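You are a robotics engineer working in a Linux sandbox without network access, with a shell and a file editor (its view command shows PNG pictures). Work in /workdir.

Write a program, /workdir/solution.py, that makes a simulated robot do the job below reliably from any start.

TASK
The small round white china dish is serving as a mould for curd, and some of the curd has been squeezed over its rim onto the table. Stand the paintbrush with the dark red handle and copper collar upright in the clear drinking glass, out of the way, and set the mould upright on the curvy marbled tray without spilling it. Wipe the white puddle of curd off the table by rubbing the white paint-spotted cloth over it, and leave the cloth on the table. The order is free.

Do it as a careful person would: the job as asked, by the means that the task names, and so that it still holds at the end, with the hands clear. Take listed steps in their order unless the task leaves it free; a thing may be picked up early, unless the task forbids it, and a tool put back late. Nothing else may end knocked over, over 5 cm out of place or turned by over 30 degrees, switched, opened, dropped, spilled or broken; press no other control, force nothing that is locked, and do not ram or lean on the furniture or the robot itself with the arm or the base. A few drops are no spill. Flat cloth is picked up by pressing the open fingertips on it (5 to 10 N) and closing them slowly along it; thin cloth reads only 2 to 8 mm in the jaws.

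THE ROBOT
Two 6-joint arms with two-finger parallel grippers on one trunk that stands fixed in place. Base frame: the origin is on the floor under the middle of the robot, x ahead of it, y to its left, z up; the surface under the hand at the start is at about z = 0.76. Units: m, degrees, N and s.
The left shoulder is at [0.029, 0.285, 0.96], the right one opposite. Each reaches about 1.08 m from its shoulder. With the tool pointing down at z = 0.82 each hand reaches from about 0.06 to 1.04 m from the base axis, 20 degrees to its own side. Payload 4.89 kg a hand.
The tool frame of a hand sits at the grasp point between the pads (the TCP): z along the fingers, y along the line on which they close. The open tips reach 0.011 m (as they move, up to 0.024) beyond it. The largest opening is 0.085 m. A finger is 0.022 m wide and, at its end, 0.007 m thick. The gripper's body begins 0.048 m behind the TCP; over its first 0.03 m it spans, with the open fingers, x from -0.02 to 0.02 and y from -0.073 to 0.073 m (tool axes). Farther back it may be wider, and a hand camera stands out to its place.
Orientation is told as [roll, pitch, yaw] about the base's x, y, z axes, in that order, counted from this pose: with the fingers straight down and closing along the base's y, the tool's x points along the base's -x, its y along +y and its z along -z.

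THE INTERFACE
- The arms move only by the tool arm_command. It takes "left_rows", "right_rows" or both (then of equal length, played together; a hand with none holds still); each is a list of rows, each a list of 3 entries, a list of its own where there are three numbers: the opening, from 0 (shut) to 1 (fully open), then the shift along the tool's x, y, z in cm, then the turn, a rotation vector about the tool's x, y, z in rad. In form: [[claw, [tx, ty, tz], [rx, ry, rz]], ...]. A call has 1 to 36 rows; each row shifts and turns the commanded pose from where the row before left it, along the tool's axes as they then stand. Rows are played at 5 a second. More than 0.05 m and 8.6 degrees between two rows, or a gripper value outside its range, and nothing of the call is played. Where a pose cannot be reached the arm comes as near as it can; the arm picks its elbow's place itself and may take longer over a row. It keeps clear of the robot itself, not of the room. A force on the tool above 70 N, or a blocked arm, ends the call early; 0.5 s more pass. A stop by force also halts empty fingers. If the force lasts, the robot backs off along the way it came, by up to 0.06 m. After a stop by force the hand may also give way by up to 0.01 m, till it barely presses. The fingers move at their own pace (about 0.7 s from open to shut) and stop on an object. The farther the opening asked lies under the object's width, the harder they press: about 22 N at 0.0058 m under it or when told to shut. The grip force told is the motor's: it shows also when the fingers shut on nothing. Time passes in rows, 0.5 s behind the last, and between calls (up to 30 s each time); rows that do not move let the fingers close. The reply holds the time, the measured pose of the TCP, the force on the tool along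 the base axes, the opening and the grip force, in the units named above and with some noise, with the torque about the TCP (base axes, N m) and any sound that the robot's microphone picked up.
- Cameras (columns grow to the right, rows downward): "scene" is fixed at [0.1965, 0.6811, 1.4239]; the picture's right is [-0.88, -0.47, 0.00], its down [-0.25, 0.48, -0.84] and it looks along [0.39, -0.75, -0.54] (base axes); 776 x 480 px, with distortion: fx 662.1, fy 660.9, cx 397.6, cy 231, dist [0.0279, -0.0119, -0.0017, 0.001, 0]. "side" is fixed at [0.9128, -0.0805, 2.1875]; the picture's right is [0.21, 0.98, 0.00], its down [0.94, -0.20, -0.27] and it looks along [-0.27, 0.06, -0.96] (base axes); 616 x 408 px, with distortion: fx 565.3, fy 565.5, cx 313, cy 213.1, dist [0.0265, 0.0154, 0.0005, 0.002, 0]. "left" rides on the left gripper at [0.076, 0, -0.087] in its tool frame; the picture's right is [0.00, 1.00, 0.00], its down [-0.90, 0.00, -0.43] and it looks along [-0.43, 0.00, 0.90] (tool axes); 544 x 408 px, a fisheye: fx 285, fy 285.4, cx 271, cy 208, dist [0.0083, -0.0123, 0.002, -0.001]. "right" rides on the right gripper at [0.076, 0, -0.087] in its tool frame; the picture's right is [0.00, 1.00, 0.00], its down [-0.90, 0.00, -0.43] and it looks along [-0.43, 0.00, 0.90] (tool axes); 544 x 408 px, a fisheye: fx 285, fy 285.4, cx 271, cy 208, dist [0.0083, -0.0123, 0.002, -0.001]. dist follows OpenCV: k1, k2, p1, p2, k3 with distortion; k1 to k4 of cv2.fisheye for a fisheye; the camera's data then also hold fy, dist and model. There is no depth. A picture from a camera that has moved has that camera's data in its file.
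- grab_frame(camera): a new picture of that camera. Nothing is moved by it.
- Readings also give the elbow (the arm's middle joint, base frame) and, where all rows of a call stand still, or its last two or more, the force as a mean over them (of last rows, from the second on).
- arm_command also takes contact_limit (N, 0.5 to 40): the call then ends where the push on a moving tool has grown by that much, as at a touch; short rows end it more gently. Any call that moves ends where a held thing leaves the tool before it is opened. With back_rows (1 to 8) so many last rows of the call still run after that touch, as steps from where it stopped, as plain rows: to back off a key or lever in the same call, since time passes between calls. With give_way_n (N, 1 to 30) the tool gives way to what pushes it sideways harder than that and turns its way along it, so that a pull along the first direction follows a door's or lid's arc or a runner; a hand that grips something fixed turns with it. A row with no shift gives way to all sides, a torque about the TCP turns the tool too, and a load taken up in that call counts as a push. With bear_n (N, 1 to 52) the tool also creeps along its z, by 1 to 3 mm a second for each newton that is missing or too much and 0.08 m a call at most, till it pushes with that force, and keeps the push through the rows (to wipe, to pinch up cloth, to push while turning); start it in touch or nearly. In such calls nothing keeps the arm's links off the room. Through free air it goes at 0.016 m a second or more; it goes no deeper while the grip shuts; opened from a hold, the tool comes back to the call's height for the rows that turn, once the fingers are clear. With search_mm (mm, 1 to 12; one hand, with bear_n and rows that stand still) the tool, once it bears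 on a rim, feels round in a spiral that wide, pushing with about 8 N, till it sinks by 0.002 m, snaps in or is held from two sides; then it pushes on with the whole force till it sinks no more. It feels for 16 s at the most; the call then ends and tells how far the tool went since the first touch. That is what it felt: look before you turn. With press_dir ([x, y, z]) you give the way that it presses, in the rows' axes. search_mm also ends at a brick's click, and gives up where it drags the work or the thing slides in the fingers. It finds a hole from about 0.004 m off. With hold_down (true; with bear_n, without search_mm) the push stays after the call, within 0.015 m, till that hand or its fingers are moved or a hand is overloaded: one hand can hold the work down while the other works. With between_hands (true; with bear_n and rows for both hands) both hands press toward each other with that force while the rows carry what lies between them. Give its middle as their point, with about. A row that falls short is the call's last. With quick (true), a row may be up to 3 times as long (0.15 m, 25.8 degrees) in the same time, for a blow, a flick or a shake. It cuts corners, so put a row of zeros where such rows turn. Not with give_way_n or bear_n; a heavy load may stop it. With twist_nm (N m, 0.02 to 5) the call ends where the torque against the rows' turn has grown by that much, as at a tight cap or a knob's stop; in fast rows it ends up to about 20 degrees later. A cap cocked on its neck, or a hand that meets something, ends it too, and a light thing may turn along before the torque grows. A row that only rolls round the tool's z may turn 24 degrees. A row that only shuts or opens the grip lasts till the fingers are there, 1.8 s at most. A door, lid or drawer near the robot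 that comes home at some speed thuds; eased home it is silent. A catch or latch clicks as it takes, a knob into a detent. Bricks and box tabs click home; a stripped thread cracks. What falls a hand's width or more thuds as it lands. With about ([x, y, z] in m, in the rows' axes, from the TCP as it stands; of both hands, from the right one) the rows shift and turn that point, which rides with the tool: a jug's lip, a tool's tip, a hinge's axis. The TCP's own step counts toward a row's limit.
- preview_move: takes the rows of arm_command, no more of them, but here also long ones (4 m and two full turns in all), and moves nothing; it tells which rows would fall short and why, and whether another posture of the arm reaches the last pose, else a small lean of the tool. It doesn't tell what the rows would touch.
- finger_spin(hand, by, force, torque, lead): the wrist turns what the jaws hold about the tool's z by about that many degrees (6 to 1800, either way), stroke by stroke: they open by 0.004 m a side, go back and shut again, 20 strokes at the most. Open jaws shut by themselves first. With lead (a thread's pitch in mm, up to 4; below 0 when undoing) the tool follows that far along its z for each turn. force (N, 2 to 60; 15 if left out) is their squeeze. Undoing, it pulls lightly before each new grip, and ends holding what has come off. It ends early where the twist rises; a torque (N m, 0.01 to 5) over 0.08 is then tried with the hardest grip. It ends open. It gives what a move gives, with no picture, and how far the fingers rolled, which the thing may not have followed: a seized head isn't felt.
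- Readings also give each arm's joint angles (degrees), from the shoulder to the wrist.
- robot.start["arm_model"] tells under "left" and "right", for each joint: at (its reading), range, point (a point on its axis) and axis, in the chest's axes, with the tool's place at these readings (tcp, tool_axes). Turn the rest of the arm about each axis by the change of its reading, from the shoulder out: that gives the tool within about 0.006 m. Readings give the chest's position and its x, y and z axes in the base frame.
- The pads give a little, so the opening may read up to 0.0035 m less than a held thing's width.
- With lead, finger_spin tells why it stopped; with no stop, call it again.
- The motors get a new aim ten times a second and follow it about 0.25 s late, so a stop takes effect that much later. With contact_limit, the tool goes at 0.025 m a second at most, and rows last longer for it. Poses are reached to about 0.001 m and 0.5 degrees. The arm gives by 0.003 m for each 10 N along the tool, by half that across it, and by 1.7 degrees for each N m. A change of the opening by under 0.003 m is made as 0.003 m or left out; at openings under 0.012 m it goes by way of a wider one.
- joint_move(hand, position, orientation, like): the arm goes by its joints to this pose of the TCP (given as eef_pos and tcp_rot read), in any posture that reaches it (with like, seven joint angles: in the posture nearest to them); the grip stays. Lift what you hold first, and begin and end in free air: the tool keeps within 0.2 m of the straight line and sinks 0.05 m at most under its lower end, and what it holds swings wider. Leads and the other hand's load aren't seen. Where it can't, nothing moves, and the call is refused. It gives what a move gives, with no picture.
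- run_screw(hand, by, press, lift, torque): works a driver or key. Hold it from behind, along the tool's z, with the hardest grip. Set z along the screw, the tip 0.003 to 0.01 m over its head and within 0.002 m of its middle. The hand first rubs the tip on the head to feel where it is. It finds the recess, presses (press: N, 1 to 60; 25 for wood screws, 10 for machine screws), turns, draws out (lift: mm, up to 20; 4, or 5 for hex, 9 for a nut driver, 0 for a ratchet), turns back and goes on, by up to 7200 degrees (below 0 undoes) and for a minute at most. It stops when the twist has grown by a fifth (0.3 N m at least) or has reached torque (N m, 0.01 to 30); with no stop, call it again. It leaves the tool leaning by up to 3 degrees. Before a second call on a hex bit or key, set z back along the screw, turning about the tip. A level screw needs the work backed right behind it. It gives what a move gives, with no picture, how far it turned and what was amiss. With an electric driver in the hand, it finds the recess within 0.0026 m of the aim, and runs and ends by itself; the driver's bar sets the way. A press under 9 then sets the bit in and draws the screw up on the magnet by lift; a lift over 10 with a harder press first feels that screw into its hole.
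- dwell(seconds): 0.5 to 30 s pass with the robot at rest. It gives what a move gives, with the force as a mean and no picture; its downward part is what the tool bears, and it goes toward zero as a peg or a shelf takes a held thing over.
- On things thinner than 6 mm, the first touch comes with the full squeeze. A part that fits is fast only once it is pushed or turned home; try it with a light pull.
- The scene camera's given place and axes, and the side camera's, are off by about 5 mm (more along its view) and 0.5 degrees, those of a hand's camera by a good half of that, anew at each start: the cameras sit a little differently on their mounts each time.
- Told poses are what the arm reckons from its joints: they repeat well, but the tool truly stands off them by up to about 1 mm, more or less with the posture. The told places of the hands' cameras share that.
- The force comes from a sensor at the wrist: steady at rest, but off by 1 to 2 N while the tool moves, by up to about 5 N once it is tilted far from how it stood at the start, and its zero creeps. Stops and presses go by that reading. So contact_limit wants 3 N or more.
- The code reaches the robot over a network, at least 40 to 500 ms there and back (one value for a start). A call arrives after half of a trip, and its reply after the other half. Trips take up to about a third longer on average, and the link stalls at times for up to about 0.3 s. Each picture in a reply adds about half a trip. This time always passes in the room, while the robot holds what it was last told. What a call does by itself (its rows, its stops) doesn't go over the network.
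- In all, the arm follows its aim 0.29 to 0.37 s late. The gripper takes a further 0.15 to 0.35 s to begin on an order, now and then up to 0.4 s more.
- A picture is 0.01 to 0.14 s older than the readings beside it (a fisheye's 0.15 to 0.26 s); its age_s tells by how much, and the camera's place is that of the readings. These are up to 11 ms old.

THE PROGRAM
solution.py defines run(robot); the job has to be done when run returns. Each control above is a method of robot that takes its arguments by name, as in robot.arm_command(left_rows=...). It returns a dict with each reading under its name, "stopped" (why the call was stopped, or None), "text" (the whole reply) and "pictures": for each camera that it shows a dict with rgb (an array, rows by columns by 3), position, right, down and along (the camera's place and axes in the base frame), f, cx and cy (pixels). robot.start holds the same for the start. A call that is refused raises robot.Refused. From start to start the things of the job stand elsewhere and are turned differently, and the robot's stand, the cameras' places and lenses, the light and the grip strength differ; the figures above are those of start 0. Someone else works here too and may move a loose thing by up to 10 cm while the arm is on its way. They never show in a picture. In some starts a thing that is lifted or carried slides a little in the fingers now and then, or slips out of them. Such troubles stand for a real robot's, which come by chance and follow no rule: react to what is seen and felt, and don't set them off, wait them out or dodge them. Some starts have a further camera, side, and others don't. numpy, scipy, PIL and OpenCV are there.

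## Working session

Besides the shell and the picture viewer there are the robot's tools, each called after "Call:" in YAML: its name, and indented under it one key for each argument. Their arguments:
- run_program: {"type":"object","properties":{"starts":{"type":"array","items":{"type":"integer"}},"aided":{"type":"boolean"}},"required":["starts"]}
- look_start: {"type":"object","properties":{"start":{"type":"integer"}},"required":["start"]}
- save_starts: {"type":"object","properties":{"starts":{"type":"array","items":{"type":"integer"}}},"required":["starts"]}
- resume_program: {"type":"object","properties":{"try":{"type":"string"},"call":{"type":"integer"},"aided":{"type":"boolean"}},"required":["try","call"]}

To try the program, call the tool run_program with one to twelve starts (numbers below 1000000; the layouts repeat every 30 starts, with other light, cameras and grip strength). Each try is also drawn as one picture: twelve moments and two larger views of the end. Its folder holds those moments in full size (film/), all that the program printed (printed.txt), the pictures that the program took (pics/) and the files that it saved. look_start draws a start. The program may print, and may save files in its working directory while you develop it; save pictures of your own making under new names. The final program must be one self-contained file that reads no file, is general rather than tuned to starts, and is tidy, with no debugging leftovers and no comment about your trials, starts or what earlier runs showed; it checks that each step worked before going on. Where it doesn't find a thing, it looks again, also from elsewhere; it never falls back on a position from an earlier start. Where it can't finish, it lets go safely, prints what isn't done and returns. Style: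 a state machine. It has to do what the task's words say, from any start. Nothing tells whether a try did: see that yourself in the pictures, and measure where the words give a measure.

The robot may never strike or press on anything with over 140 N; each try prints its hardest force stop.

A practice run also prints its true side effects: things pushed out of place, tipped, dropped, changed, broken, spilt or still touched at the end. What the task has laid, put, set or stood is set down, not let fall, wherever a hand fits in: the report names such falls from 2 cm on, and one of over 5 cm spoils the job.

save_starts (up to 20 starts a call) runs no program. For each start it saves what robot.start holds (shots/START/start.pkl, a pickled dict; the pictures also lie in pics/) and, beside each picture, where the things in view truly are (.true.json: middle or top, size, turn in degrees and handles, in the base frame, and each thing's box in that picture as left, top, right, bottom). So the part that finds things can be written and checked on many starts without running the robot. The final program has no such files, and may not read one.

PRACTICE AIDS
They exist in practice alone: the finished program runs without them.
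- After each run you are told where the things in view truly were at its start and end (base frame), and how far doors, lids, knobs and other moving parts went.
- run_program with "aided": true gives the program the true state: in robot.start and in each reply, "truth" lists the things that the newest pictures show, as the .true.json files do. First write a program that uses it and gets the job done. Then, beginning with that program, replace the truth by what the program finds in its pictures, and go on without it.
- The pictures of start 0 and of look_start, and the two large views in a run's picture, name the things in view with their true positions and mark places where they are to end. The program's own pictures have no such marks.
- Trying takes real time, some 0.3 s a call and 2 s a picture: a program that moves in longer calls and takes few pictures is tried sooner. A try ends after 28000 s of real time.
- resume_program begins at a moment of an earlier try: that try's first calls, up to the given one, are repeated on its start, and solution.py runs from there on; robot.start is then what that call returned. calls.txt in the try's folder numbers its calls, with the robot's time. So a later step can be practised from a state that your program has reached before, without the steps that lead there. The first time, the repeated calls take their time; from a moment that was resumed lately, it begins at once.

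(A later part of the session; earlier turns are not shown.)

Call:
run_program:
  starts: [110,111,112,113,114,115,116,117,118,119]
  aided: true

```text
start 110: the program ran to its end; ended at 345 s after 157 calls; force stops 0; side effects: none; picture: runs/021_start110/film.png
truly, at the start (base frame, m): dark red round brush middle [0.796, 0.162, 0.782], turned -2.0 degrees; water glass middle [0.798, -0.028, 0.806], turned -2.0 degrees; china mixing dish middle [0.479, -0.155, 0.773], turned -13.0 degrees; marbled tray middle [0.851, 0.166, 0.77], turned -90.0 degrees; blotting cloth middle [0.638, -0.037, 0.763], its own corners [[0.546, 0.042, 0.763], [0.558, -0.125, 0.763], [0.725, -0.114, 0.766], [0.713, 0.052, 0.763]], 100% lying open; white table top [0.775, 0.35, 0.76], turned -90.0 degrees; lamp black paint pan middle [0.587, 0.262, 0.766], turned -101.0 degrees; blue grey paint pan middle [0.594, 0.3, 0.766], turned -101.0 degrees; violet paint pan middle [0.625, 0.255, 0.766], turned -101.0 degrees; rose paint pan middle [0.632, 0.293, 0.766], turned -101.0 degrees; burnt sienna paint pan middle [0.601, 0.338, 0.766], turned -101.0 degrees; scarlet paint pan middle [0.64, 0.331, 0.766], turned -101.0 degrees; sap green paint pan middle [0.608, 0.376, 0.766], turned -101.0 degrees; folding palette middle [0.624, 0.353, 0.766], turned -101.0 degrees; orange paint pan middle [0.647, 0.368, 0.766], turned -101.0 degrees; turquoise paint pan middle [0.616, 0.414, 0.766], turned -101.0 degrees
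truly, at the end (base frame, m): dark red round brush middle [0.811, 0.006, 0.86], turned -97.0 degrees; water glass middle [0.799, -0.026, 0.806], turned -3.0 degrees; china mixing dish middle [0.805, 0.165, 0.778], turned -15.0 degrees; marbled tray middle [0.851, 0.166, 0.77], turned -90.0 degrees; blotting cloth middle [0.637, -0.02, 0.773], its own corners [[0.592, -0.037, 0.767], [0.647, -0.104, 0.763], [0.656, 0.018, 0.763], [0.714, 0.039, 0.763]], 44% lying open; white table top [0.775, 0.35, 0.76], turned -90.0 degrees; brush tuft middle [0.815, 0.018, 0.954], turned to -0.0 degrees (shut 0.0, open 75.0); pink peony candle middle [0.89, 0.158, 0.793], turned -70.0 degrees; black round brush middle [0.805, 0.294, 0.774], turned -57.0 degrees; pad cover middle [0.854, 0.344, 0.768], turned to -0.0 degrees (shut 0.0, open 184.0); begun flower painting middle [0.85, 0.347, 0.769], its own corners [[0.778, 0.425, 0.769], [0.751, 0.309, 0.769], [0.921, 0.269, 0.769], [0.948, 0.385, 0.769]], 100% lying open; green watercolour pad middle [0.854, 0.344, 0.764], turned -100.0 degrees; palette lid middle [0.713, 0.336, 0.762], turned to 180.0 degrees (shut 0.0, open 180.0); violet paint pan middle [0.625, 0.255, 0.766], turned -101.0 degrees; rose paint pan middle [0.632, 0.293, 0.766], turned -101.0 degrees; scarlet paint pan middle [0.64, 0.331, 0.766], turned -101.0 degrees
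truly, parts that move: brush tuft turns from 0 (shut) to 75 (open) degrees: 0 at the start, 0 to 0 on the way, -0 at the end; water mister trigger turns from 0 (shut) to 20 (open) degrees: -0 at the start, -0 to -0 on the way, -0 at the end; brush tuft turns from 0 (shut) to 75 (open) degrees: 0.6 at the start, 0.6 to 0.6 on the way, 0.6 at the end; brush tuft turns from 0 (shut) to 75 (open) degrees: 0 at the start, 0 to 0 on the way, 0 at the end; pad cover turns from 0 (shut) to 184 (open) degrees: -0 at the start, -0 to -0 on the way, -0 at the end; palette lid turns from 0 (shut) to 180 (open) degrees: 180 at the start, 180 to 180 on the way, 180 at the end; brush tuft turns from 0 (shut) to 75 (open) degrees: -0 at the start, -0 to -0 on the way, -0 at the end
scenario None

start 111: the program ran to its end; ended at 454 s after 222 calls; force stops 0; side effects: none; picture: runs/021_start111/film.png
truly, at the start (base frame, m): dark red round brush middle [0.796, 0.162, 0.782], turned -2.0 degrees; water glass middle [0.994, -0.001, 0.806], turned 70.0 degrees; china mixing dish middle [0.584, -0.187, 0.773], turned -84.0 degrees; marbled tray middle [0.851, 0.166, 0.77], turned -90.0 degrees; blotting cloth middle [0.638, -0.037, 0.763], its own corners [[0.546, 0.042, 0.763], [0.558, -0.125, 0.763], [0.725, -0.114, 0.766], [0.713, 0.052, 0.763]], 100% lying open; white table top [0.775, 0.35, 0.76], turned -90.0 degrees; brush tuft middle [0.882, -0.36, 0.919], turned to 0.0 degrees (shut 0.0, open 75.0); lamp black paint pan middle [0.587, 0.262, 0.766], turned -101.0 degrees; violet paint pan middle [0.625, 0.255, 0.766], turned -101.0 degrees; blue grey paint pan middle [0.594, 0.3, 0.766], turned -101.0 degrees; long-haired rigger brush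 middle [0.876, -0.293, 0.837], turned 95.0 degrees; rose paint pan middle [0.632, 0.293, 0.766], turned -101.0 degrees; burnt sienna paint pan middle [0.601, 0.338, 0.766], turned -101.0 degrees; fat wash brush middle [0.892, -0.309, 0.84], turned -153.0 degrees; scarlet paint pan middle [0.64, 0.331, 0.766], turned -101.0 degrees; folding palette middle [0.624, 0.353, 0.766], turned -101.0 degrees
truly, at the end (base frame, m): dark red round brush middle [1.003, 0.033, 0.86], turned -107.0 degrees; water glass middle [0.994, 0.0, 0.806], turned 70.0 degrees; china mixing dish middle [0.805, 0.165, 0.778], turned -84.0 degrees; marbled tray middle [0.851, 0.166, 0.77], turned -90.0 degrees; blotting cloth middle [0.622, -0.031, 0.778], its own corners [[0.611, -0.021, 0.763], [0.595, -0.055, 0.763], [0.676, -0.027, 0.764], [0.692, -0.004, 0.763]], 31% lying open; white table top [0.775, 0.35, 0.76], turned -90.0 degrees; pink peony candle middle [0.89, 0.158, 0.793], turned -70.0 degrees; brush tuft middle [1.008, 0.044, 0.954], turned to -0.0 degrees (shut 0.0, open 75.0); black round brush middle [0.805, 0.294, 0.774], turned -57.0 degrees; violet paint pan middle [0.625, 0.255, 0.766], turned -101.0 degrees; rose paint pan middle [0.632, 0.293, 0.766], turned -101.0 degrees; lamp black paint pan middle [0.587, 0.262, 0.766], turned -101.0 degrees; palette lid middle [0.713, 0.336, 0.762], turned to 180.0 degrees (shut 0.0, open 180.0); scarlet paint pan middle [0.64, 0.331, 0.766], turned -101.0 degrees; pad cover middle [0.854, 0.344, 0.768], turned to -0.0 degrees (shut 0.0, open 184.0); begun flower painting middle [0.85, 0.347, 0.769], its own corners [[0.778, 0.425, 0.769], [0.751, 0.309, 0.769], [0.921, 0.269, 0.769], [0.948, 0.385, 0.769]], 100% lying open
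truly, parts that move: brush tuft turns from 0 (shut) to 75 (open) degrees: 0 at the start, 0 to 0.2 on the way, -0 at the end; palette lid turns from 0 (shut) to 180 (open) degrees: 180 at the start, 180 to 180 on the way, 180 at the end; pad cover turns from 0 (shut) to 184 (open) degrees: -0 at the start, -0 to -0 on the way, -0 at the end; brush tuft turns from 0 (shut) to 75 (open) degrees: 0.6 at the start, 0.6 to 0.6 on the way, 0.6 at the end; brush tuft turns from 0 (shut) to 75 (open) degrees: 0 at the start, 0 to 0 on the way, 0 at the end; brush tuft turns from 0 (shut) to 75 (open) degrees: 0.2 at the start, 0.2 to 0.2 on the way, 0.2 at the end; water mister trigger turns from 0 (shut) to 20 (open) degrees: -0 at the start, -0 to -0 on the way, -0 at the end; brush tuft turns from 0 (shut) to 75 (open) degrees: -0 at the start, -0 to -0 on the way, -0 at the end
scenario ['drop', 'cloth', 6, 0.5]
Setback: the cloth is not in the fingers
Setback: the brush is not where it was

start 112: the program ran to its end; ended at 369 s after 173 calls; force stops 0; side effects: none; picture: runs/021_start112/film.png
truly, at the start (base frame, m): dark red round brush middle [0.846, 0.162, 0.782], turned -2.0 degrees; water glass middle [0.752, -0.26, 0.806], turned 10.0 degrees; china mixing dish middle [0.62, -0.233, 0.773], turned 160.0 degrees; marbled tray middle [0.901, 0.166, 0.77], turned -90.0 degrees; blotting cloth middle [0.688, -0.037, 0.763], its own corners [[0.596, 0.042, 0.763], [0.608, -0.125, 0.763], [0.775, -0.114, 0.766], [0.763, 0.052, 0.763]], 100% lying open; white table top [0.825, 0.35, 0.76], turned -90.0 degrees; brush tuft middle [0.932, -0.36, 0.919], turned to 0.0 degrees (shut 0.0, open 75.0); long-haired rigger brush middle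 [0.926, -0.293, 0.837], turned 95.0 degrees; fat wash brush middle [0.942, -0.309, 0.84], turned -153.0 degrees; fine detail brush middle [0.95, -0.284, 0.837], turned -41.0 degrees; lamp black paint pan middle [0.637, 0.262, 0.766], turned -101.0 degrees; brush pot middle [0.94, -0.295, 0.812], turned -90.0 degrees; violet paint pan middle [0.675, 0.255, 0.766], turned -101.0 degrees; blue grey paint pan middle [0.644, 0.3, 0.766], turned -101.0 degrees; rose paint pan middle [0.682, 0.293, 0.766], turned -101.0 degrees; burnt sienna paint pan middle [0.651, 0.338, 0.766], turned -101.0 degrees
truly, at the end (base frame, m): dark red round brush middle [0.772, -0.231, 0.86], turned -140.0 degrees; water glass middle [0.752, -0.259, 0.806], turned 9.0 degrees; china mixing dish middle [0.855, 0.166, 0.778], turned 161.0 degrees; marbled tray middle [0.901, 0.166, 0.77], turned -90.0 degrees; blotting cloth middle [0.599, 0.0, 0.77], its own corners [[0.549, 0.034, 0.763], [0.527, -0.034, 0.763], [0.659, 0.009, 0.763], [0.625, 0.046, 0.763]], 45% lying open; white table top [0.825, 0.35, 0.76], turned -90.0 degrees; pink peony candle middle [0.94, 0.158, 0.793], turned -70.0 degrees; black round brush middle [0.855, 0.294, 0.774], turned -57.0 degrees; pad cover middle [0.904, 0.344, 0.768], turned to -0.0 degrees (shut 0.0, open 184.0); begun flower painting middle [0.9, 0.347, 0.769], its own corners [[0.828, 0.425, 0.769], [0.801, 0.309, 0.769], [0.971, 0.269, 0.769], [0.998, 0.385, 0.769]], 100% lying open; green watercolour pad middle [0.904, 0.344, 0.764], turned -100.0 degrees; violet paint pan middle [0.675, 0.255, 0.766], turned -101.0 degrees; palette lid middle [0.763, 0.336, 0.762], turned to 180.0 degrees (shut 0.0, open 180.0); rose paint pan middle [0.682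, 0.293, 0.766], turned -101.0 degrees; scarlet paint pan middle [0.69, 0.331, 0.766], turned -101.0 degrees; lamp black paint pan middle [0.637, 0.262, 0.766], turned -101.0 degrees
truly, parts that move: brush tuft turns from 0 (shut) to 75 (open) degrees: 0 at the start, 0 to 0 on the way, -0 at the end; palette lid turns from 0 (shut) to 180 (open) degrees: 180 at the start, 180 to 180 on the way, 180 at the end; pad cover turns from 0 (shut) to 184 (open) degrees: -0 at the start, -0 to -0 on the way, -0 at the end; water mister trigger turns from 0 (shut) to 20 (open) degrees: -0 at the start, -0 to -0 on the way, -0 at the end; brush tuft turns from 0 (shut) to 75 (open) degrees: 0.6 at the start, 0.6 to 0.6 on the way, 0.6 at the end; brush tuft turns from 0 (shut) to 75 (open) degrees: 0 at the start, 0 to 0 on the way, 0 at the end; brush tuft turns from 0 (shut) to 75 (open) degrees: -0 at the start, -0 to -0 on the way, -0 at the end
scenario ['drop', 'cloth', 6, 0.5]
Setback: the cloth is not in the fingers

start 113: the program ran to its end; ended at 322 s after 154 calls; force stops 0; side effects: none; picture: runs/021_start113/film.png
truly, at the start (base frame, m): dark red round brush middle [0.746, 0.112, 0.782], turned -2.0 degrees; water glass middle [0.883, -0.061, 0.806], turned 172.0 degrees; china mixing dish middle [0.282, -0.338, 0.773], turned -56.0 degrees; marbled tray middle [0.801, 0.116, 0.77], turned -90.0 degrees; blotting cloth middle [0.588, -0.087, 0.763], its own corners [[0.496, -0.008, 0.763], [0.508, -0.175, 0.763], [0.675, -0.164, 0.766], [0.663, 0.002, 0.763]], 100% lying open; white table top [0.725, 0.3, 0.76], turned -90.0 degrees; lamp black paint pan middle [0.537, 0.212, 0.766], turned -101.0 degrees; violet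 paint pan middle [0.575, 0.205, 0.766], turned -101.0 degrees; blue grey paint pan middle [0.544, 0.25, 0.766], turned -101.0 degrees; rose paint pan middle [0.582, 0.243, 0.766], turned -101.0 degrees; burnt sienna paint pan middle [0.551, 0.288, 0.766], turned -101.0 degrees; scarlet paint pan middle [0.59, 0.281, 0.766], turned -101.0 degrees; folding palette middle [0.574, 0.303, 0.766], turned -101.0 degrees; sap green paint pan middle [0.558, 0.326, 0.766], turned -101.0 degrees; orange paint pan middle [0.597, 0.318, 0.766], turned -101.0 degrees; palette lid middle [0.663, 0.286, 0.762], turned to 180.0 degrees (shut 0.0, open 180.0)
truly, at the end (base frame, m): dark red round brush middle [0.897, -0.028, 0.86], turned -113.0 degrees; water glass middle [0.883, -0.059, 0.806], turned 170.0 degrees; china mixing dish middle [0.756, 0.116, 0.778], turned 20.0 degrees; marbled tray middle [0.801, 0.116, 0.77], turned -90.0 degrees; blotting cloth middle [0.6, -0.075, 0.775], its own corners [[0.528, -0.02, 0.763], [0.617, -0.102, 0.763], [0.63, -0.162, 0.764], [0.612, -0.04, 0.762]], 38% lying open; white table top [0.725, 0.3, 0.76], turned -90.0 degrees; brush tuft middle [0.903, -0.015, 0.953], turned to -0.0 degrees (shut 0.0, open 75.0); pink peony candle middle [0.84, 0.108, 0.793], turned -70.0 degrees; black round brush middle [0.755, 0.244, 0.774], turned -57.0 degrees; pad cover middle [0.804, 0.294, 0.768], turned to -0.0 degrees (shut 0.0, open 184.0); begun flower painting middle [0.8, 0.297, 0.769], its own corners [[0.728, 0.375, 0.769], [0.701, 0.259, 0.769], [0.871, 0.219, 0.769], [0.898, 0.335, 0.769]], 100% lying open; green watercolour pad middle [0.804, 0.294, 0.764], turned -100.0 degrees; palette lid middle [0.663, 0.286, 0.762], turned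 to 180.0 degrees (shut 0.0, open 180.0); violet paint pan middle [0.575, 0.205, 0.766], turned -101.0 degrees; rose paint pan middle [0.582, 0.243, 0.766], turned -101.0 degrees; scarlet paint pan middle [0.59, 0.281, 0.766], turned -101.0 degrees
truly, parts that move: palette lid turns from 0 (shut) to 180 (open) degrees: 180 at the start, 180 to 180 on the way, 180 at the end; brush tuft turns from 0 (shut) to 75 (open) degrees: 0.6 at the start, 0 to 0.6 on the way, -0 at the end; pad cover turns from 0 (shut) to 184 (open) degrees: -0 at the start, -0 to -0 on the way, -0 at the end; clip jaw turns from -4 (shut) to 24 (open) degrees: -1.8 at the start, -1.8 to -1.8 on the way, -1.8 at the end; brush tuft turns from 0 (shut) to 75 (open) degrees: 0.6 at the start, 0.6 to 0.6 on the way, 0.6 at the end; brush tuft turns from 0 (shut) to 75 (open) degrees: 0 at the start, 0 to 0 on the way, 0 at the end; water mister trigger turns from 0 (shut) to 20 (open) degrees: -0 at the start, -0 to -0 on the way, -0 at the end; brush tuft turns from 0 (shut) to 75 (open) degrees: -0 at the start, -0 to -0 on the way, -0 at the end
scenario None

start 114: the program ran to its end; ended at 459 s after 189 calls; force stops 0; side effects: none; picture: runs/021_start114/film.png
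truly, at the start (base frame, m): dark red round brush middle [0.846, 0.162, 0.782], turned -2.0 degrees; water glass middle [0.959, 0.014, 0.806], turned 167.0 degrees; china mixing dish middle [0.659, -0.181, 0.773], turned -76.0 degrees; marbled tray middle [0.901, 0.166, 0.77], turned -90.0 degrees; blotting cloth middle [0.688, -0.037, 0.763], its own corners [[0.596, 0.042, 0.763], [0.608, -0.125, 0.763], [0.775, -0.114, 0.766], [0.763, 0.052, 0.763]], 100% lying open; white table top [0.825, 0.35, 0.76], turned -90.0 degrees; lamp black paint pan middle [0.637, 0.262, 0.766], turned -101.0 degrees; blue grey paint pan middle [0.644, 0.3, 0.766], turned -101.0 degrees; violet paint pan middle [0.675, 0.255, 0.766], turned -101.0 degrees; burnt sienna paint pan middle [0.651, 0.338, 0.766], turned -101.0 degrees; rose paint pan middle [0.682, 0.293, 0.766], turned -101.0 degrees; scarlet paint pan middle [0.69, 0.331, 0.766], turned -101.0 degrees; sap green paint pan middle [0.658, 0.376, 0.766], turned -101.0 degrees; folding palette middle [0.674, 0.353, 0.766], turned -101.0 degrees
truly, at the end (base frame, m): dark red round brush middle [0.966, 0.049, 0.86], turned -87.0 degrees; water glass middle [0.959, 0.016, 0.806], turned 166.0 degrees; china mixing dish middle [0.857, 0.166, 0.778], turned -78.0 degrees; marbled tray middle [0.901, 0.166, 0.77], turned -90.0 degrees; blotting cloth middle [0.674, -0.04, 0.772], its own corners [[0.651, -0.026, 0.763], [0.664, -0.114, 0.763], [0.748, -0.047, 0.765], [0.697, -0.007, 0.762]], 41% lying open; white table top [0.825, 0.35, 0.76], turned -90.0 degrees; brush tuft middle [0.972, 0.061, 0.954], turned to -0.0 degrees (shut 0.0, open 75.0); pink peony candle middle [0.94, 0.158, 0.793], turned -70.0 degrees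; black round brush middle [0.855, 0.294, 0.774], turned -57.0 degrees; pad cover middle [0.904, 0.344, 0.768], turned to -0.0 degrees (shut 0.0, open 184.0); begun flower painting middle [0.9, 0.347, 0.769], its own corners [[0.828, 0.425, 0.769], [0.801, 0.309, 0.769], [0.971, 0.269, 0.769], [0.998, 0.385, 0.769]], 100% lying open; green watercolour pad middle [0.904, 0.344, 0.764], turned -100.0 degrees; violet paint pan middle [0.675, 0.255, 0.766], turned -101.0 degrees; palette lid middle [0.763, 0.336, 0.762], turned to 180.0 degrees (shut 0.0, open 180.0); rose paint pan middle [0.682, 0.293, 0.766], turned -101.0 degrees; scarlet paint pan middle [0.69, 0.331, 0.766], turned -101.0 degrees
truly, parts that move: palette lid turns from 0 (shut) to 180 (open) degrees: 180 at the start, 180 to 180 on the way, 180 at the end; pad cover turns from 0 (shut) to 184 (open) degrees: -0 at the start, -0 to -0 on the way, -0 at the end; brush tuft turns from 0 (shut) to 75 (open) degrees: 0 at the start, 0 to 0.6 on the way, -0 at the end; water mister trigger turns from 0 (shut) to 20 (open) degrees: -0 at the start, -0 to -0 on the way, -0 at the end; brush tuft turns from 0 (shut) to 75 (open) degrees: -0 at the start, -0 to -0 on the way, -0 at the end; brush tuft turns from 0 (shut) to 75 (open) degrees: 0.6 at the start, 0.6 to 0.6 on the way, 0.6 at the end; brush tuft turns from 0 (shut) to 75 (open) degrees: 0 at the start, 0 to 0 on the way, 0 at the end
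scenario None

start 115: the program ran to its end; ended at 475 s after 194 calls; force stops 0; side effects: none; picture: runs/021_start115/film.png
truly, at the start (base frame, m): dark red round brush middle [0.846, 0.162, 0.782], turned -2.0 degrees; water glass middle [0.919, -0.094, 0.806], turned 138.0 degrees; china mixing dish middle [0.601, -0.304, 0.773], turned 165.0 degrees; marbled tray middle [0.901, 0.166, 0.77], turned -90.0 degrees; blotting cloth middle [0.688, -0.037, 0.763], its own corners [[0.596, 0.042, 0.763], [0.608, -0.125, 0.763], [0.775, -0.114, 0.766], [0.763, 0.052, 0.763]], 100% lying open; white table top [0.825, 0.35, 0.76], turned -90.0 degrees; brush tuft middle [0.879, -0.267, 0.915], turned to 0.6 degrees (shut 0.0, open 75.0); lamp black paint pan middle [0.637, 0.262, 0.766], turned -101.0 degrees; violet paint pan middle [0.675, 0.255, 0.766], turned -101.0 degrees; blue grey paint pan middle [0.644, 0.3, 0.766], turned -101.0 degrees; rose paint pan middle [0.682, 0.293, 0.766], turned -101.0 degrees; burnt sienna paint pan middle [0.651, 0.338, 0.766], turned -101.0 degrees; scarlet paint pan middle [0.69, 0.331, 0.766], turned -101.0 degrees; brush tuft middle [0.932, -0.36, 0.919], turned to 0.0 degrees (shut 0.0, open 75.0); folding palette middle [0.674, 0.353, 0.766], turned -101.0 degrees; sap green paint pan middle [0.658, 0.376, 0.766], turned -101.0 degrees
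truly, at the end (base frame, m): dark red round brush middle [0.933, -0.062, 0.86], turned -113.0 degrees; water glass middle [0.919, -0.093, 0.806], turned 138.0 degrees; china mixing dish middle [0.857, 0.167, 0.778], turned 164.0 degrees; marbled tray middle [0.901, 0.166, 0.77], turned -90.0 degrees; blotting cloth middle [0.717, -0.015, 0.776], its own corners [[0.694, 0.031, 0.764], [0.671, 0.01, 0.764], [0.737, -0.077, 0.779], [0.735, -0.021, 0.763]], 35% lying open; white table top [0.825, 0.35, 0.76], turned -90.0 degrees; brush tuft middle [0.938, -0.05, 0.954], turned to -0.0 degrees (shut 0.0, open 75.0); pink peony candle middle [0.94, 0.158, 0.793], turned -70.0 degrees; black round brush middle [0.855, 0.294, 0.774], turned -57.0 degrees; pad cover middle [0.904, 0.344, 0.768], turned to -0.0 degrees (shut 0.0, open 184.0); begun flower painting middle [0.9, 0.347, 0.769], its own corners [[0.828, 0.425, 0.769], [0.801, 0.309, 0.769], [0.971, 0.269, 0.769], [0.998, 0.385, 0.769]], 100% lying open; green watercolour pad middle [0.904, 0.344, 0.764], turned -100.0 degrees; violet paint pan middle [0.675, 0.255, 0.766], turned -101.0 degrees; palette lid middle [0.763, 0.336, 0.762], turned to 180.0 degrees (shut 0.0, open 180.0); rose paint pan middle [0.682, 0.293, 0.766], turned -101.0 degrees; scarlet paint pan middle [0.69, 0.331, 0.766], turned -101.0 degrees
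truly, parts that move: brush tuft turns from 0 (shut) to 75 (open) degrees: 0.6 at the start, 0.6 to 0.6 on the way, 0.6 at the end; brush tuft turns from 0 (shut) to 75 (open) degrees: 0 at the start, 0 to 0 on the way, 0 at the end; palette lid turns from 0 (shut) to 180 (open) degrees: 180 at the start, 180 to 180 on the way, 180 at the end; pad cover turns from 0 (shut) to 184 (open) degrees: -0 at the start, -0 to -0 on the way, -0 at the end; brush tuft turns from 0 (shut) to 75 (open) degrees: 0 at the start, 0 to 0.6 on the way, -0 at the end; brush tuft turns from 0 (shut) to 75 (open) degrees: 0.2 at the start, 0.2 to 0.2 on the way, 0.2 at the end; brush tuft turns from 0 (shut) to 75 (open) degrees: -0 at the start, -0 to -0 on the way, -0 at the end
scenario ['drop', 'cloth', 2, 0.6]
Setback: the cloth is not in the fingers

start 116: the program ran to its end; ended at 340 s after 154 calls; force stops 0; side effects: none; picture: runs/021_start116/film.png
truly, at the start (base frame, m): dark red round brush middle [0.746, 0.162, 0.782], turned -2.0 degrees; water glass middle [0.96, 0.027, 0.806], turned 160.0 degrees; china mixing dish middle [0.295, -0.32, 0.773], turned -65.0 degrees; marbled tray middle [0.801, 0.166, 0.77], turned -90.0 degrees; blotting cloth middle [0.588, -0.037, 0.763], its own corners [[0.496, 0.042, 0.763], [0.508, -0.125, 0.763], [0.675, -0.114, 0.766], [0.663, 0.052, 0.763]], 100% lying open; white table top [0.725, 0.35, 0.76], turned -90.0 degrees; lamp black paint pan middle [0.537, 0.262, 0.766], turned -101.0 degrees; brush tuft middle [0.832, -0.36, 0.919], turned to 0.0 degrees (shut 0.0, open 75.0); violet paint pan middle [0.575, 0.255, 0.766], turned -101.0 degrees; blue grey paint pan middle [0.544, 0.3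, 0.766], turned -101.0 degrees; rose paint pan middle [0.582, 0.293, 0.766], turned -101.0 degrees; burnt sienna paint pan middle [0.551, 0.338, 0.766], turned -101.0 degrees; scarlet paint pan middle [0.59, 0.331, 0.766], turned -101.0 degrees; long-haired rigger brush middle [0.826, -0.293, 0.837], turned 95.0 degrees; folding palette middle [0.574, 0.353, 0.766], turned -101.0 degrees; sap green paint pan middle [0.558, 0.376, 0.766], turned -101.0 degrees
truly, at the end (base frame, m): dark red round brush middle [0.948, -0.008, 0.86], turned -106.0 degrees; water glass middle [0.959, 0.024, 0.806], turned 159.0 degrees; china mixing dish middle [0.754, 0.168, 0.778], turned 11.0 degrees; marbled tray middle [0.801, 0.166, 0.77], turned -90.0 degrees; blotting cloth middle [0.591, -0.03, 0.775], its own corners [[0.517, 0.04, 0.763], [0.598, -0.053, 0.762], [0.653, -0.097, 0.764], [0.608, 0.012, 0.766]], 38% lying open; white table top [0.725, 0.35, 0.76], turned -90.0 degrees; pink peony candle middle [0.84, 0.158, 0.793], turned -70.0 degrees; black round brush middle [0.755, 0.294, 0.774], turned -57.0 degrees; pad cover middle [0.804, 0.344, 0.768], turned to -0.0 degrees (shut 0.0, open 184.0); begun flower painting middle [0.8, 0.347, 0.769], its own corners [[0.728, 0.425, 0.769], [0.701, 0.309, 0.769], [0.871, 0.269, 0.769], [0.898, 0.385, 0.769]], 100% lying open; green watercolour pad middle [0.804, 0.344, 0.764], turned -100.0 degrees; palette lid middle [0.663, 0.336, 0.762], turned to 180.0 degrees (shut 0.0, open 180.0); violet paint pan middle [0.575, 0.255, 0.766], turned -101.0 degrees; rose paint pan middle [0.582, 0.293, 0.766], turned -101.0 degrees; scarlet paint pan middle [0.59, 0.331, 0.766], turned -101.0 degrees; lamp black paint pan middle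 [0.537, 0.262, 0.766], turned -101.0 degrees
truly, parts that move: brush tuft turns from 0 (shut) to 75 (open) degrees: 0 at the start, 0 to 0.2 on the way, 0 at the end; palette lid turns from 0 (shut) to 180 (open) degrees: 180 at the start, 180 to 180 on the way, 180 at the end; water mister trigger turns from 0 (shut) to 20 (open) degrees: -0 at the start, -0 to -0 on the way, -0 at the end; brush tuft turns from 0 (shut) to 75 (open) degrees: 0.6 at the start, 0.6 to 0.6 on the way, 0.6 at the end; brush tuft turns from 0 (shut) to 75 (open) degrees: 0 at the start, 0 to 0 on the way, 0 at the end; pad cover turns from 0 (shut) to 184 (open) degrees: -0 at the start, -0 to -0 on the way, -0 at the end; brush tuft turns from 0 (shut) to 75 (open) degrees: 0.2 at the start, 0.2 to 0.2 on the way, 0.2 at the end; brush tuft turns from 0 (shut) to 75 (open) degrees: 0 at the start, 0 to 0 on the way, 0 at the end
scenario None

start 117: the program ran to its end; ended at 540 s after 244 calls; force stops 1, the hardest at 70 N; side effects: none; picture: runs/021_start117/film.png
truly, at the start (base frame, m): dark red round brush middle [0.846, 0.212, 0.782], turned -2.0 degrees; water glass middle [0.798, -0.202, 0.806], turned -59.0 degrees; china mixing dish middle [0.39, -0.207, 0.773], turned -87.0 degrees; marbled tray middle [0.901, 0.216, 0.77], turned -90.0 degrees; blotting cloth middle [0.688, 0.013, 0.763], its own corners [[0.596, 0.092, 0.763], [0.608, -0.075, 0.763], [0.775, -0.064, 0.766], [0.763, 0.102, 0.763]], 100% lying open; white table top [0.825, 0.4, 0.76], turned -90.0 degrees; lamp black paint pan middle [0.637, 0.312, 0.766], turned -101.0 degrees; blue grey paint pan middle [0.644, 0.35, 0.766], turned -101.0 degrees; violet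 paint pan middle [0.675, 0.305, 0.766], turned -101.0 degrees; burnt sienna paint pan middle [0.651, 0.388, 0.766], turned -101.0 degrees; rose paint pan middle [0.682, 0.343, 0.766], turned -101.0 degrees; scarlet paint pan middle [0.69, 0.381, 0.766], turned -101.0 degrees; sap green paint pan middle [0.659, 0.426, 0.766], turned -101.0 degrees; folding palette middle [0.674, 0.403, 0.766], turned -101.0 degrees; orange paint pan middle [0.697, 0.418, 0.766], turned -101.0 degrees; turquoise paint pan middle [0.666, 0.464, 0.766], turned -101.0 degrees
truly, at the end (base frame, m): dark red round brush middle [0.817, -0.173, 0.86], turned -123.0 degrees; water glass middle [0.799, -0.201, 0.806], turned -60.0 degrees; china mixing dish middle [0.859, 0.216, 0.778], turned -10.0 degrees; marbled tray middle [0.901, 0.216, 0.77], turned -90.0 degrees; blotting cloth middle [0.691, 0.013, 0.777], its own corners [[0.664, 0.057, 0.764], [0.676, 0.041, 0.762], [0.733, -0.029, 0.763], [0.724, -0.013, 0.763]], 31% lying open; white table top [0.825, 0.4, 0.76], turned -90.0 degrees; pink peony candle middle [0.94, 0.208, 0.793], turned -70.0 degrees; black round brush middle [0.855, 0.344, 0.774], turned -57.0 degrees; pad cover middle [0.904, 0.394, 0.768], turned to -0.0 degrees (shut 0.0, open 184.0); begun flower painting middle [0.9, 0.397, 0.769], its own corners [[0.828, 0.475, 0.769], [0.801, 0.359, 0.769], [0.971, 0.319, 0.769], [0.998, 0.435, 0.769]], 100% lying open; green watercolour pad middle [0.904, 0.394, 0.764], turned -100.0 degrees; palette lid middle [0.763, 0.386, 0.762], turned to 180.0 degrees (shut 0.0, open 180.0); violet paint pan middle [0.675, 0.305, 0.766], turned -101.0 degrees; rose paint pan middle [0.682, 0.343, 0.766], turned -101.0 degrees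; scarlet paint pan middle [0.69, 0.381, 0.766], turned -101.0 degrees; lamp black paint pan middle [0.637, 0.312, 0.766], turned -101.0 degrees
truly, parts that move: brush tuft turns from 0 (shut) to 75 (open) degrees: 0 at the start, 0 to 0 on the way, -0 at the end; water mister trigger turns from 0 (shut) to 20 (open) degrees: -0 at the start, -0 to -0 on the way, -0 at the end; palette lid turns from 0 (shut) to 180 (open) degrees: 180 at the start, 180 to 180 on the way, 180 at the end; pad cover turns from 0 (shut) to 184 (open) degrees: -0 at the start, -0 to -0 on the way, -0 at the end; brush tuft turns from 0 (shut) to 75 (open) degrees: 0.6 at the start, 0.6 to 0.6 on the way, 0.6 at the end; brush tuft turns from 0 (shut) to 75 (open) degrees: 0.2 at the start, 0.2 to 0.2 on the way, 0.2 at the end; brush tuft turns from 0 (shut) to 75 (open) degrees: 0 at the start, 0 to 0 on the way, 0 at the end; brush tuft turns from 0 (shut) to 75 (open) degrees: -0 at the start, -0 to -0 on the way, -0 at the end
scenario ['move', {'cloth': [0.05, -0.08]}]
Setback: the rubbing was stopped: stopped in row 9 (left hand): the force on the tool passed its limit at 70 N (the readings are from after the stop); the commanded pose is now the measured one

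start 118: the program ran to its end; ended at 447 s after 195 calls; force stops 0; side effects: none; picture: runs/021_start118/film.png
truly, at the start (base frame, m): dark red round brush middle [0.746, 0.162, 0.782], turned -2.0 degrees; water glass middle [0.736, -0.1, 0.806], turned 89.0 degrees; china mixing dish middle [0.391, -0.338, 0.773], turned -154.0 degrees; marbled tray middle [0.801, 0.166, 0.77], turned -90.0 degrees; blotting cloth middle [0.588, -0.037, 0.763], its own corners [[0.496, 0.042, 0.763], [0.508, -0.125, 0.763], [0.675, -0.114, 0.766], [0.663, 0.052, 0.763]], 100% lying open; white table top [0.725, 0.35, 0.76], turned -90.0 degrees; brush tuft middle [0.832, -0.36, 0.919], turned to 0.0 degrees (shut 0.0, open 75.0); long-haired rigger brush middle [0.826, -0.293, 0.837], turned 95.0 degrees; fat wash brush middle [0.842, -0.309, 0.84], turned -153.0 degrees; violet paint pan middle [0.575, 0.255, 0.766], turned -101.0 degrees; fine detail brush middle [0.85, -0.284, 0.837], turned -41.0 degrees; rose paint pan middle [0.582, 0.293, 0.766], turned -101.0 degrees; lamp black paint pan middle [0.537, 0.262, 0.766], turned -101.0 degrees; blue grey paint pan middle [0.544, 0.3, 0.766], turned -101.0 degrees; scarlet paint pan middle [0.59, 0.331, 0.766], turned -101.0 degrees; black round brush middle [0.755, 0.294, 0.774], turned -57.0 degrees
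truly, at the end (base frame, m): dark red round brush middle [0.753, -0.07, 0.86], turned -121.0 degrees; water glass middle [0.736, -0.099, 0.806], turned 88.0 degrees; china mixing dish middle [0.757, 0.167, 0.778], turned -157.0 degrees; marbled tray middle [0.801, 0.166, 0.77], turned -90.0 degrees; blotting cloth middle [0.594, -0.02, 0.774], its own corners [[0.549, 0.055, 0.763], [0.61, -0.036, 0.776], [0.662, -0.034, 0.763], [0.578, -0.012, 0.763]], 36% lying open; white table top [0.725, 0.35, 0.76], turned -90.0 degrees; brush tuft middle [0.759, -0.058, 0.954], turned to -0.0 degrees (shut 0.0, open 75.0); pink peony candle middle [0.84, 0.158, 0.793], turned -70.0 degrees; black round brush middle [0.755, 0.294, 0.774], turned -57.0 degrees; pad cover middle [0.804, 0.344, 0.768], turned to -0.0 degrees (shut 0.0, open 184.0); begun flower painting middle [0.8, 0.347, 0.769], its own corners [[0.728, 0.425, 0.769], [0.701, 0.309, 0.769], [0.871, 0.269, 0.769], [0.898, 0.385, 0.769]], 100% lying open; green watercolour pad middle [0.804, 0.344, 0.764], turned -100.0 degrees; palette lid middle [0.663, 0.336, 0.762], turned to 180.0 degrees (shut 0.0, open 180.0); violet paint pan middle [0.575, 0.255, 0.766], turned -101.0 degrees; rose paint pan middle [0.582, 0.293, 0.766], turned -101.0 degrees; scarlet paint pan middle [0.59, 0.331, 0.766], turned -101.0 degrees
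truly, parts that move: brush tuft turns from 0 (shut) to 75 (open) degrees: 0 at the start, 0 to 0.6 on the way, -0 at the end; pad cover turns from 0 (shut) to 184 (open) degrees: -0 at the start, -0 to -0 on the way, -0 at the end; brush tuft turns from 0 (shut) to 75 (open) degrees: 0.6 at the start, 0.6 to 0.6 on the way, 0.6 at the end; brush tuft turns from 0 (shut) to 75 (open) degrees: 0 at the start, 0 to 0 on the way, 0 at the end; palette lid turns from 0 (shut) to 180 (open) degrees: 180 at the start, 180 to 180 on the way, 180 at the end; water mister trigger turns from 0 (shut) to 20 (open) degrees: -0 at the start, -0 to -0 on the way, -0 at the end; brush tuft turns from 0 (shut) to 75 (open) degrees: 0.2 at the start, 0.2 to 0.2 on the way, 0.2 at the end; brush tuft turns from 0 (shut) to 75 (open) degrees: -0 at the start, -0 to -0 on the way, -0 at the end
scenario ['drop', 'cloth', 2, 0.6]
Setback: the cloth is not in the fingers

start 119: the program ran to its end; ended at 475 s after 192 calls; force stops 0; side effects: none; picture: runs/021_start119/film.png
truly, at the start (base frame, m): dark red round brush middle [0.846, 0.162, 0.782], turned -2.0 degrees; water glass middle [0.85, -0.186, 0.806], turned 84.0 degrees; china mixing dish middle [0.403, -0.19, 0.773], turned 112.0 degrees; marbled tray middle [0.901, 0.166, 0.77], turned -90.0 degrees; blotting cloth middle [0.688, -0.037, 0.763], its own corners [[0.596, 0.042, 0.763], [0.608, -0.125, 0.763], [0.775, -0.114, 0.766], [0.763, 0.052, 0.763]], 100% lying open; white table top [0.825, 0.35, 0.76], turned -90.0 degrees; violet paint pan middle [0.675, 0.255, 0.766], turned -101.0 degrees; lamp black paint pan middle [0.637, 0.262, 0.766], turned -101.0 degrees; rose paint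 pan middle [0.682, 0.293, 0.766], turned -101.0 degrees; blue grey paint pan middle [0.644, 0.3, 0.766], turned -101.0 degrees; scarlet paint pan middle [0.69, 0.331, 0.766], turned -101.0 degrees; burnt sienna paint pan middle [0.651, 0.338, 0.766], turned -101.0 degrees; folding palette middle [0.674, 0.353, 0.766], turned -101.0 degrees; orange paint pan middle [0.697, 0.368, 0.766], turned -101.0 degrees; sap green paint pan middle [0.658, 0.376, 0.766], turned -101.0 degrees; palette lid middle [0.763, 0.336, 0.762], turned to 180.0 degrees (shut 0.0, open 180.0)
truly, at the end (base frame, m): dark red round brush middle [0.866, -0.154, 0.86], turned -121.0 degrees; water glass middle [0.852, -0.184, 0.806], turned 86.0 degrees; china mixing dish middle [0.856, 0.166, 0.778], turned -172.0 degrees; marbled tray middle [0.901, 0.166, 0.77], turned -90.0 degrees; blotting cloth middle [0.697, -0.01, 0.774], its own corners [[0.665, 0.031, 0.764], [0.681, 0.018, 0.763], [0.709, -0.039, 0.767], [0.747, 0.046, 0.765]], 41% lying open; white table top [0.825, 0.35, 0.76], turned -90.0 degrees; pink peony candle middle [0.94, 0.158, 0.793], turned -70.0 degrees; black round brush middle [0.855, 0.294, 0.774], turned -57.0 degrees; brush tuft middle [0.872, -0.143, 0.954], turned to -0.0 degrees (shut 0.0, open 75.0); pad cover middle [0.904, 0.344, 0.768], turned to -0.0 degrees (shut 0.0, open 184.0); begun flower painting middle [0.9, 0.347, 0.769], its own corners [[0.828, 0.425, 0.769], [0.801, 0.309, 0.769], [0.971, 0.269, 0.769], [0.998, 0.385, 0.769]], 100% lying open; green watercolour pad middle [0.904, 0.344, 0.764], turned -100.0 degrees; violet paint pan middle [0.675, 0.255, 0.766], turned -101.0 degrees; palette lid middle [0.763, 0.336, 0.762], turned to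 180.0 degrees (shut 0.0, open 180.0); rose paint pan middle [0.682, 0.293, 0.766], turned -101.0 degrees; scarlet paint pan middle [0.69, 0.331, 0.766], turned -101.0 degrees
truly, parts that move: palette lid turns from 0 (shut) to 180 (open) degrees: 180 at the start, 180 to 180 on the way, 180 at the end; pad cover turns from 0 (shut) to 184 (open) degrees: -0 at the start, -0 to -0 on the way, -0 at the end; brush tuft turns from 0 (shut) to 75 (open) degrees: 0 at the start, 0 to 0 on the way, -0 at the end; water mister trigger turns from 0 (shut) to 20 (open) degrees: -0 at the start, -0 to -0 on the way, -0 at the end; brush tuft turns from 0 (shut) to 75 (open) degrees: 0.6 at the start, 0.6 to 0.6 on the way, 0.6 at the end; brush tuft turns from 0 (shut) to 75 (open) degrees: 0 at the start, 0 to 0 on the way, 0 at the end; brush tuft turns from 0 (shut) to 75 (open) degrees: -0 at the start, -0 to -0 on the way, -0 at the end
scenario ['drop', 'cloth', 2, 0.6]
Setback: the cloth is not in the fingers
```

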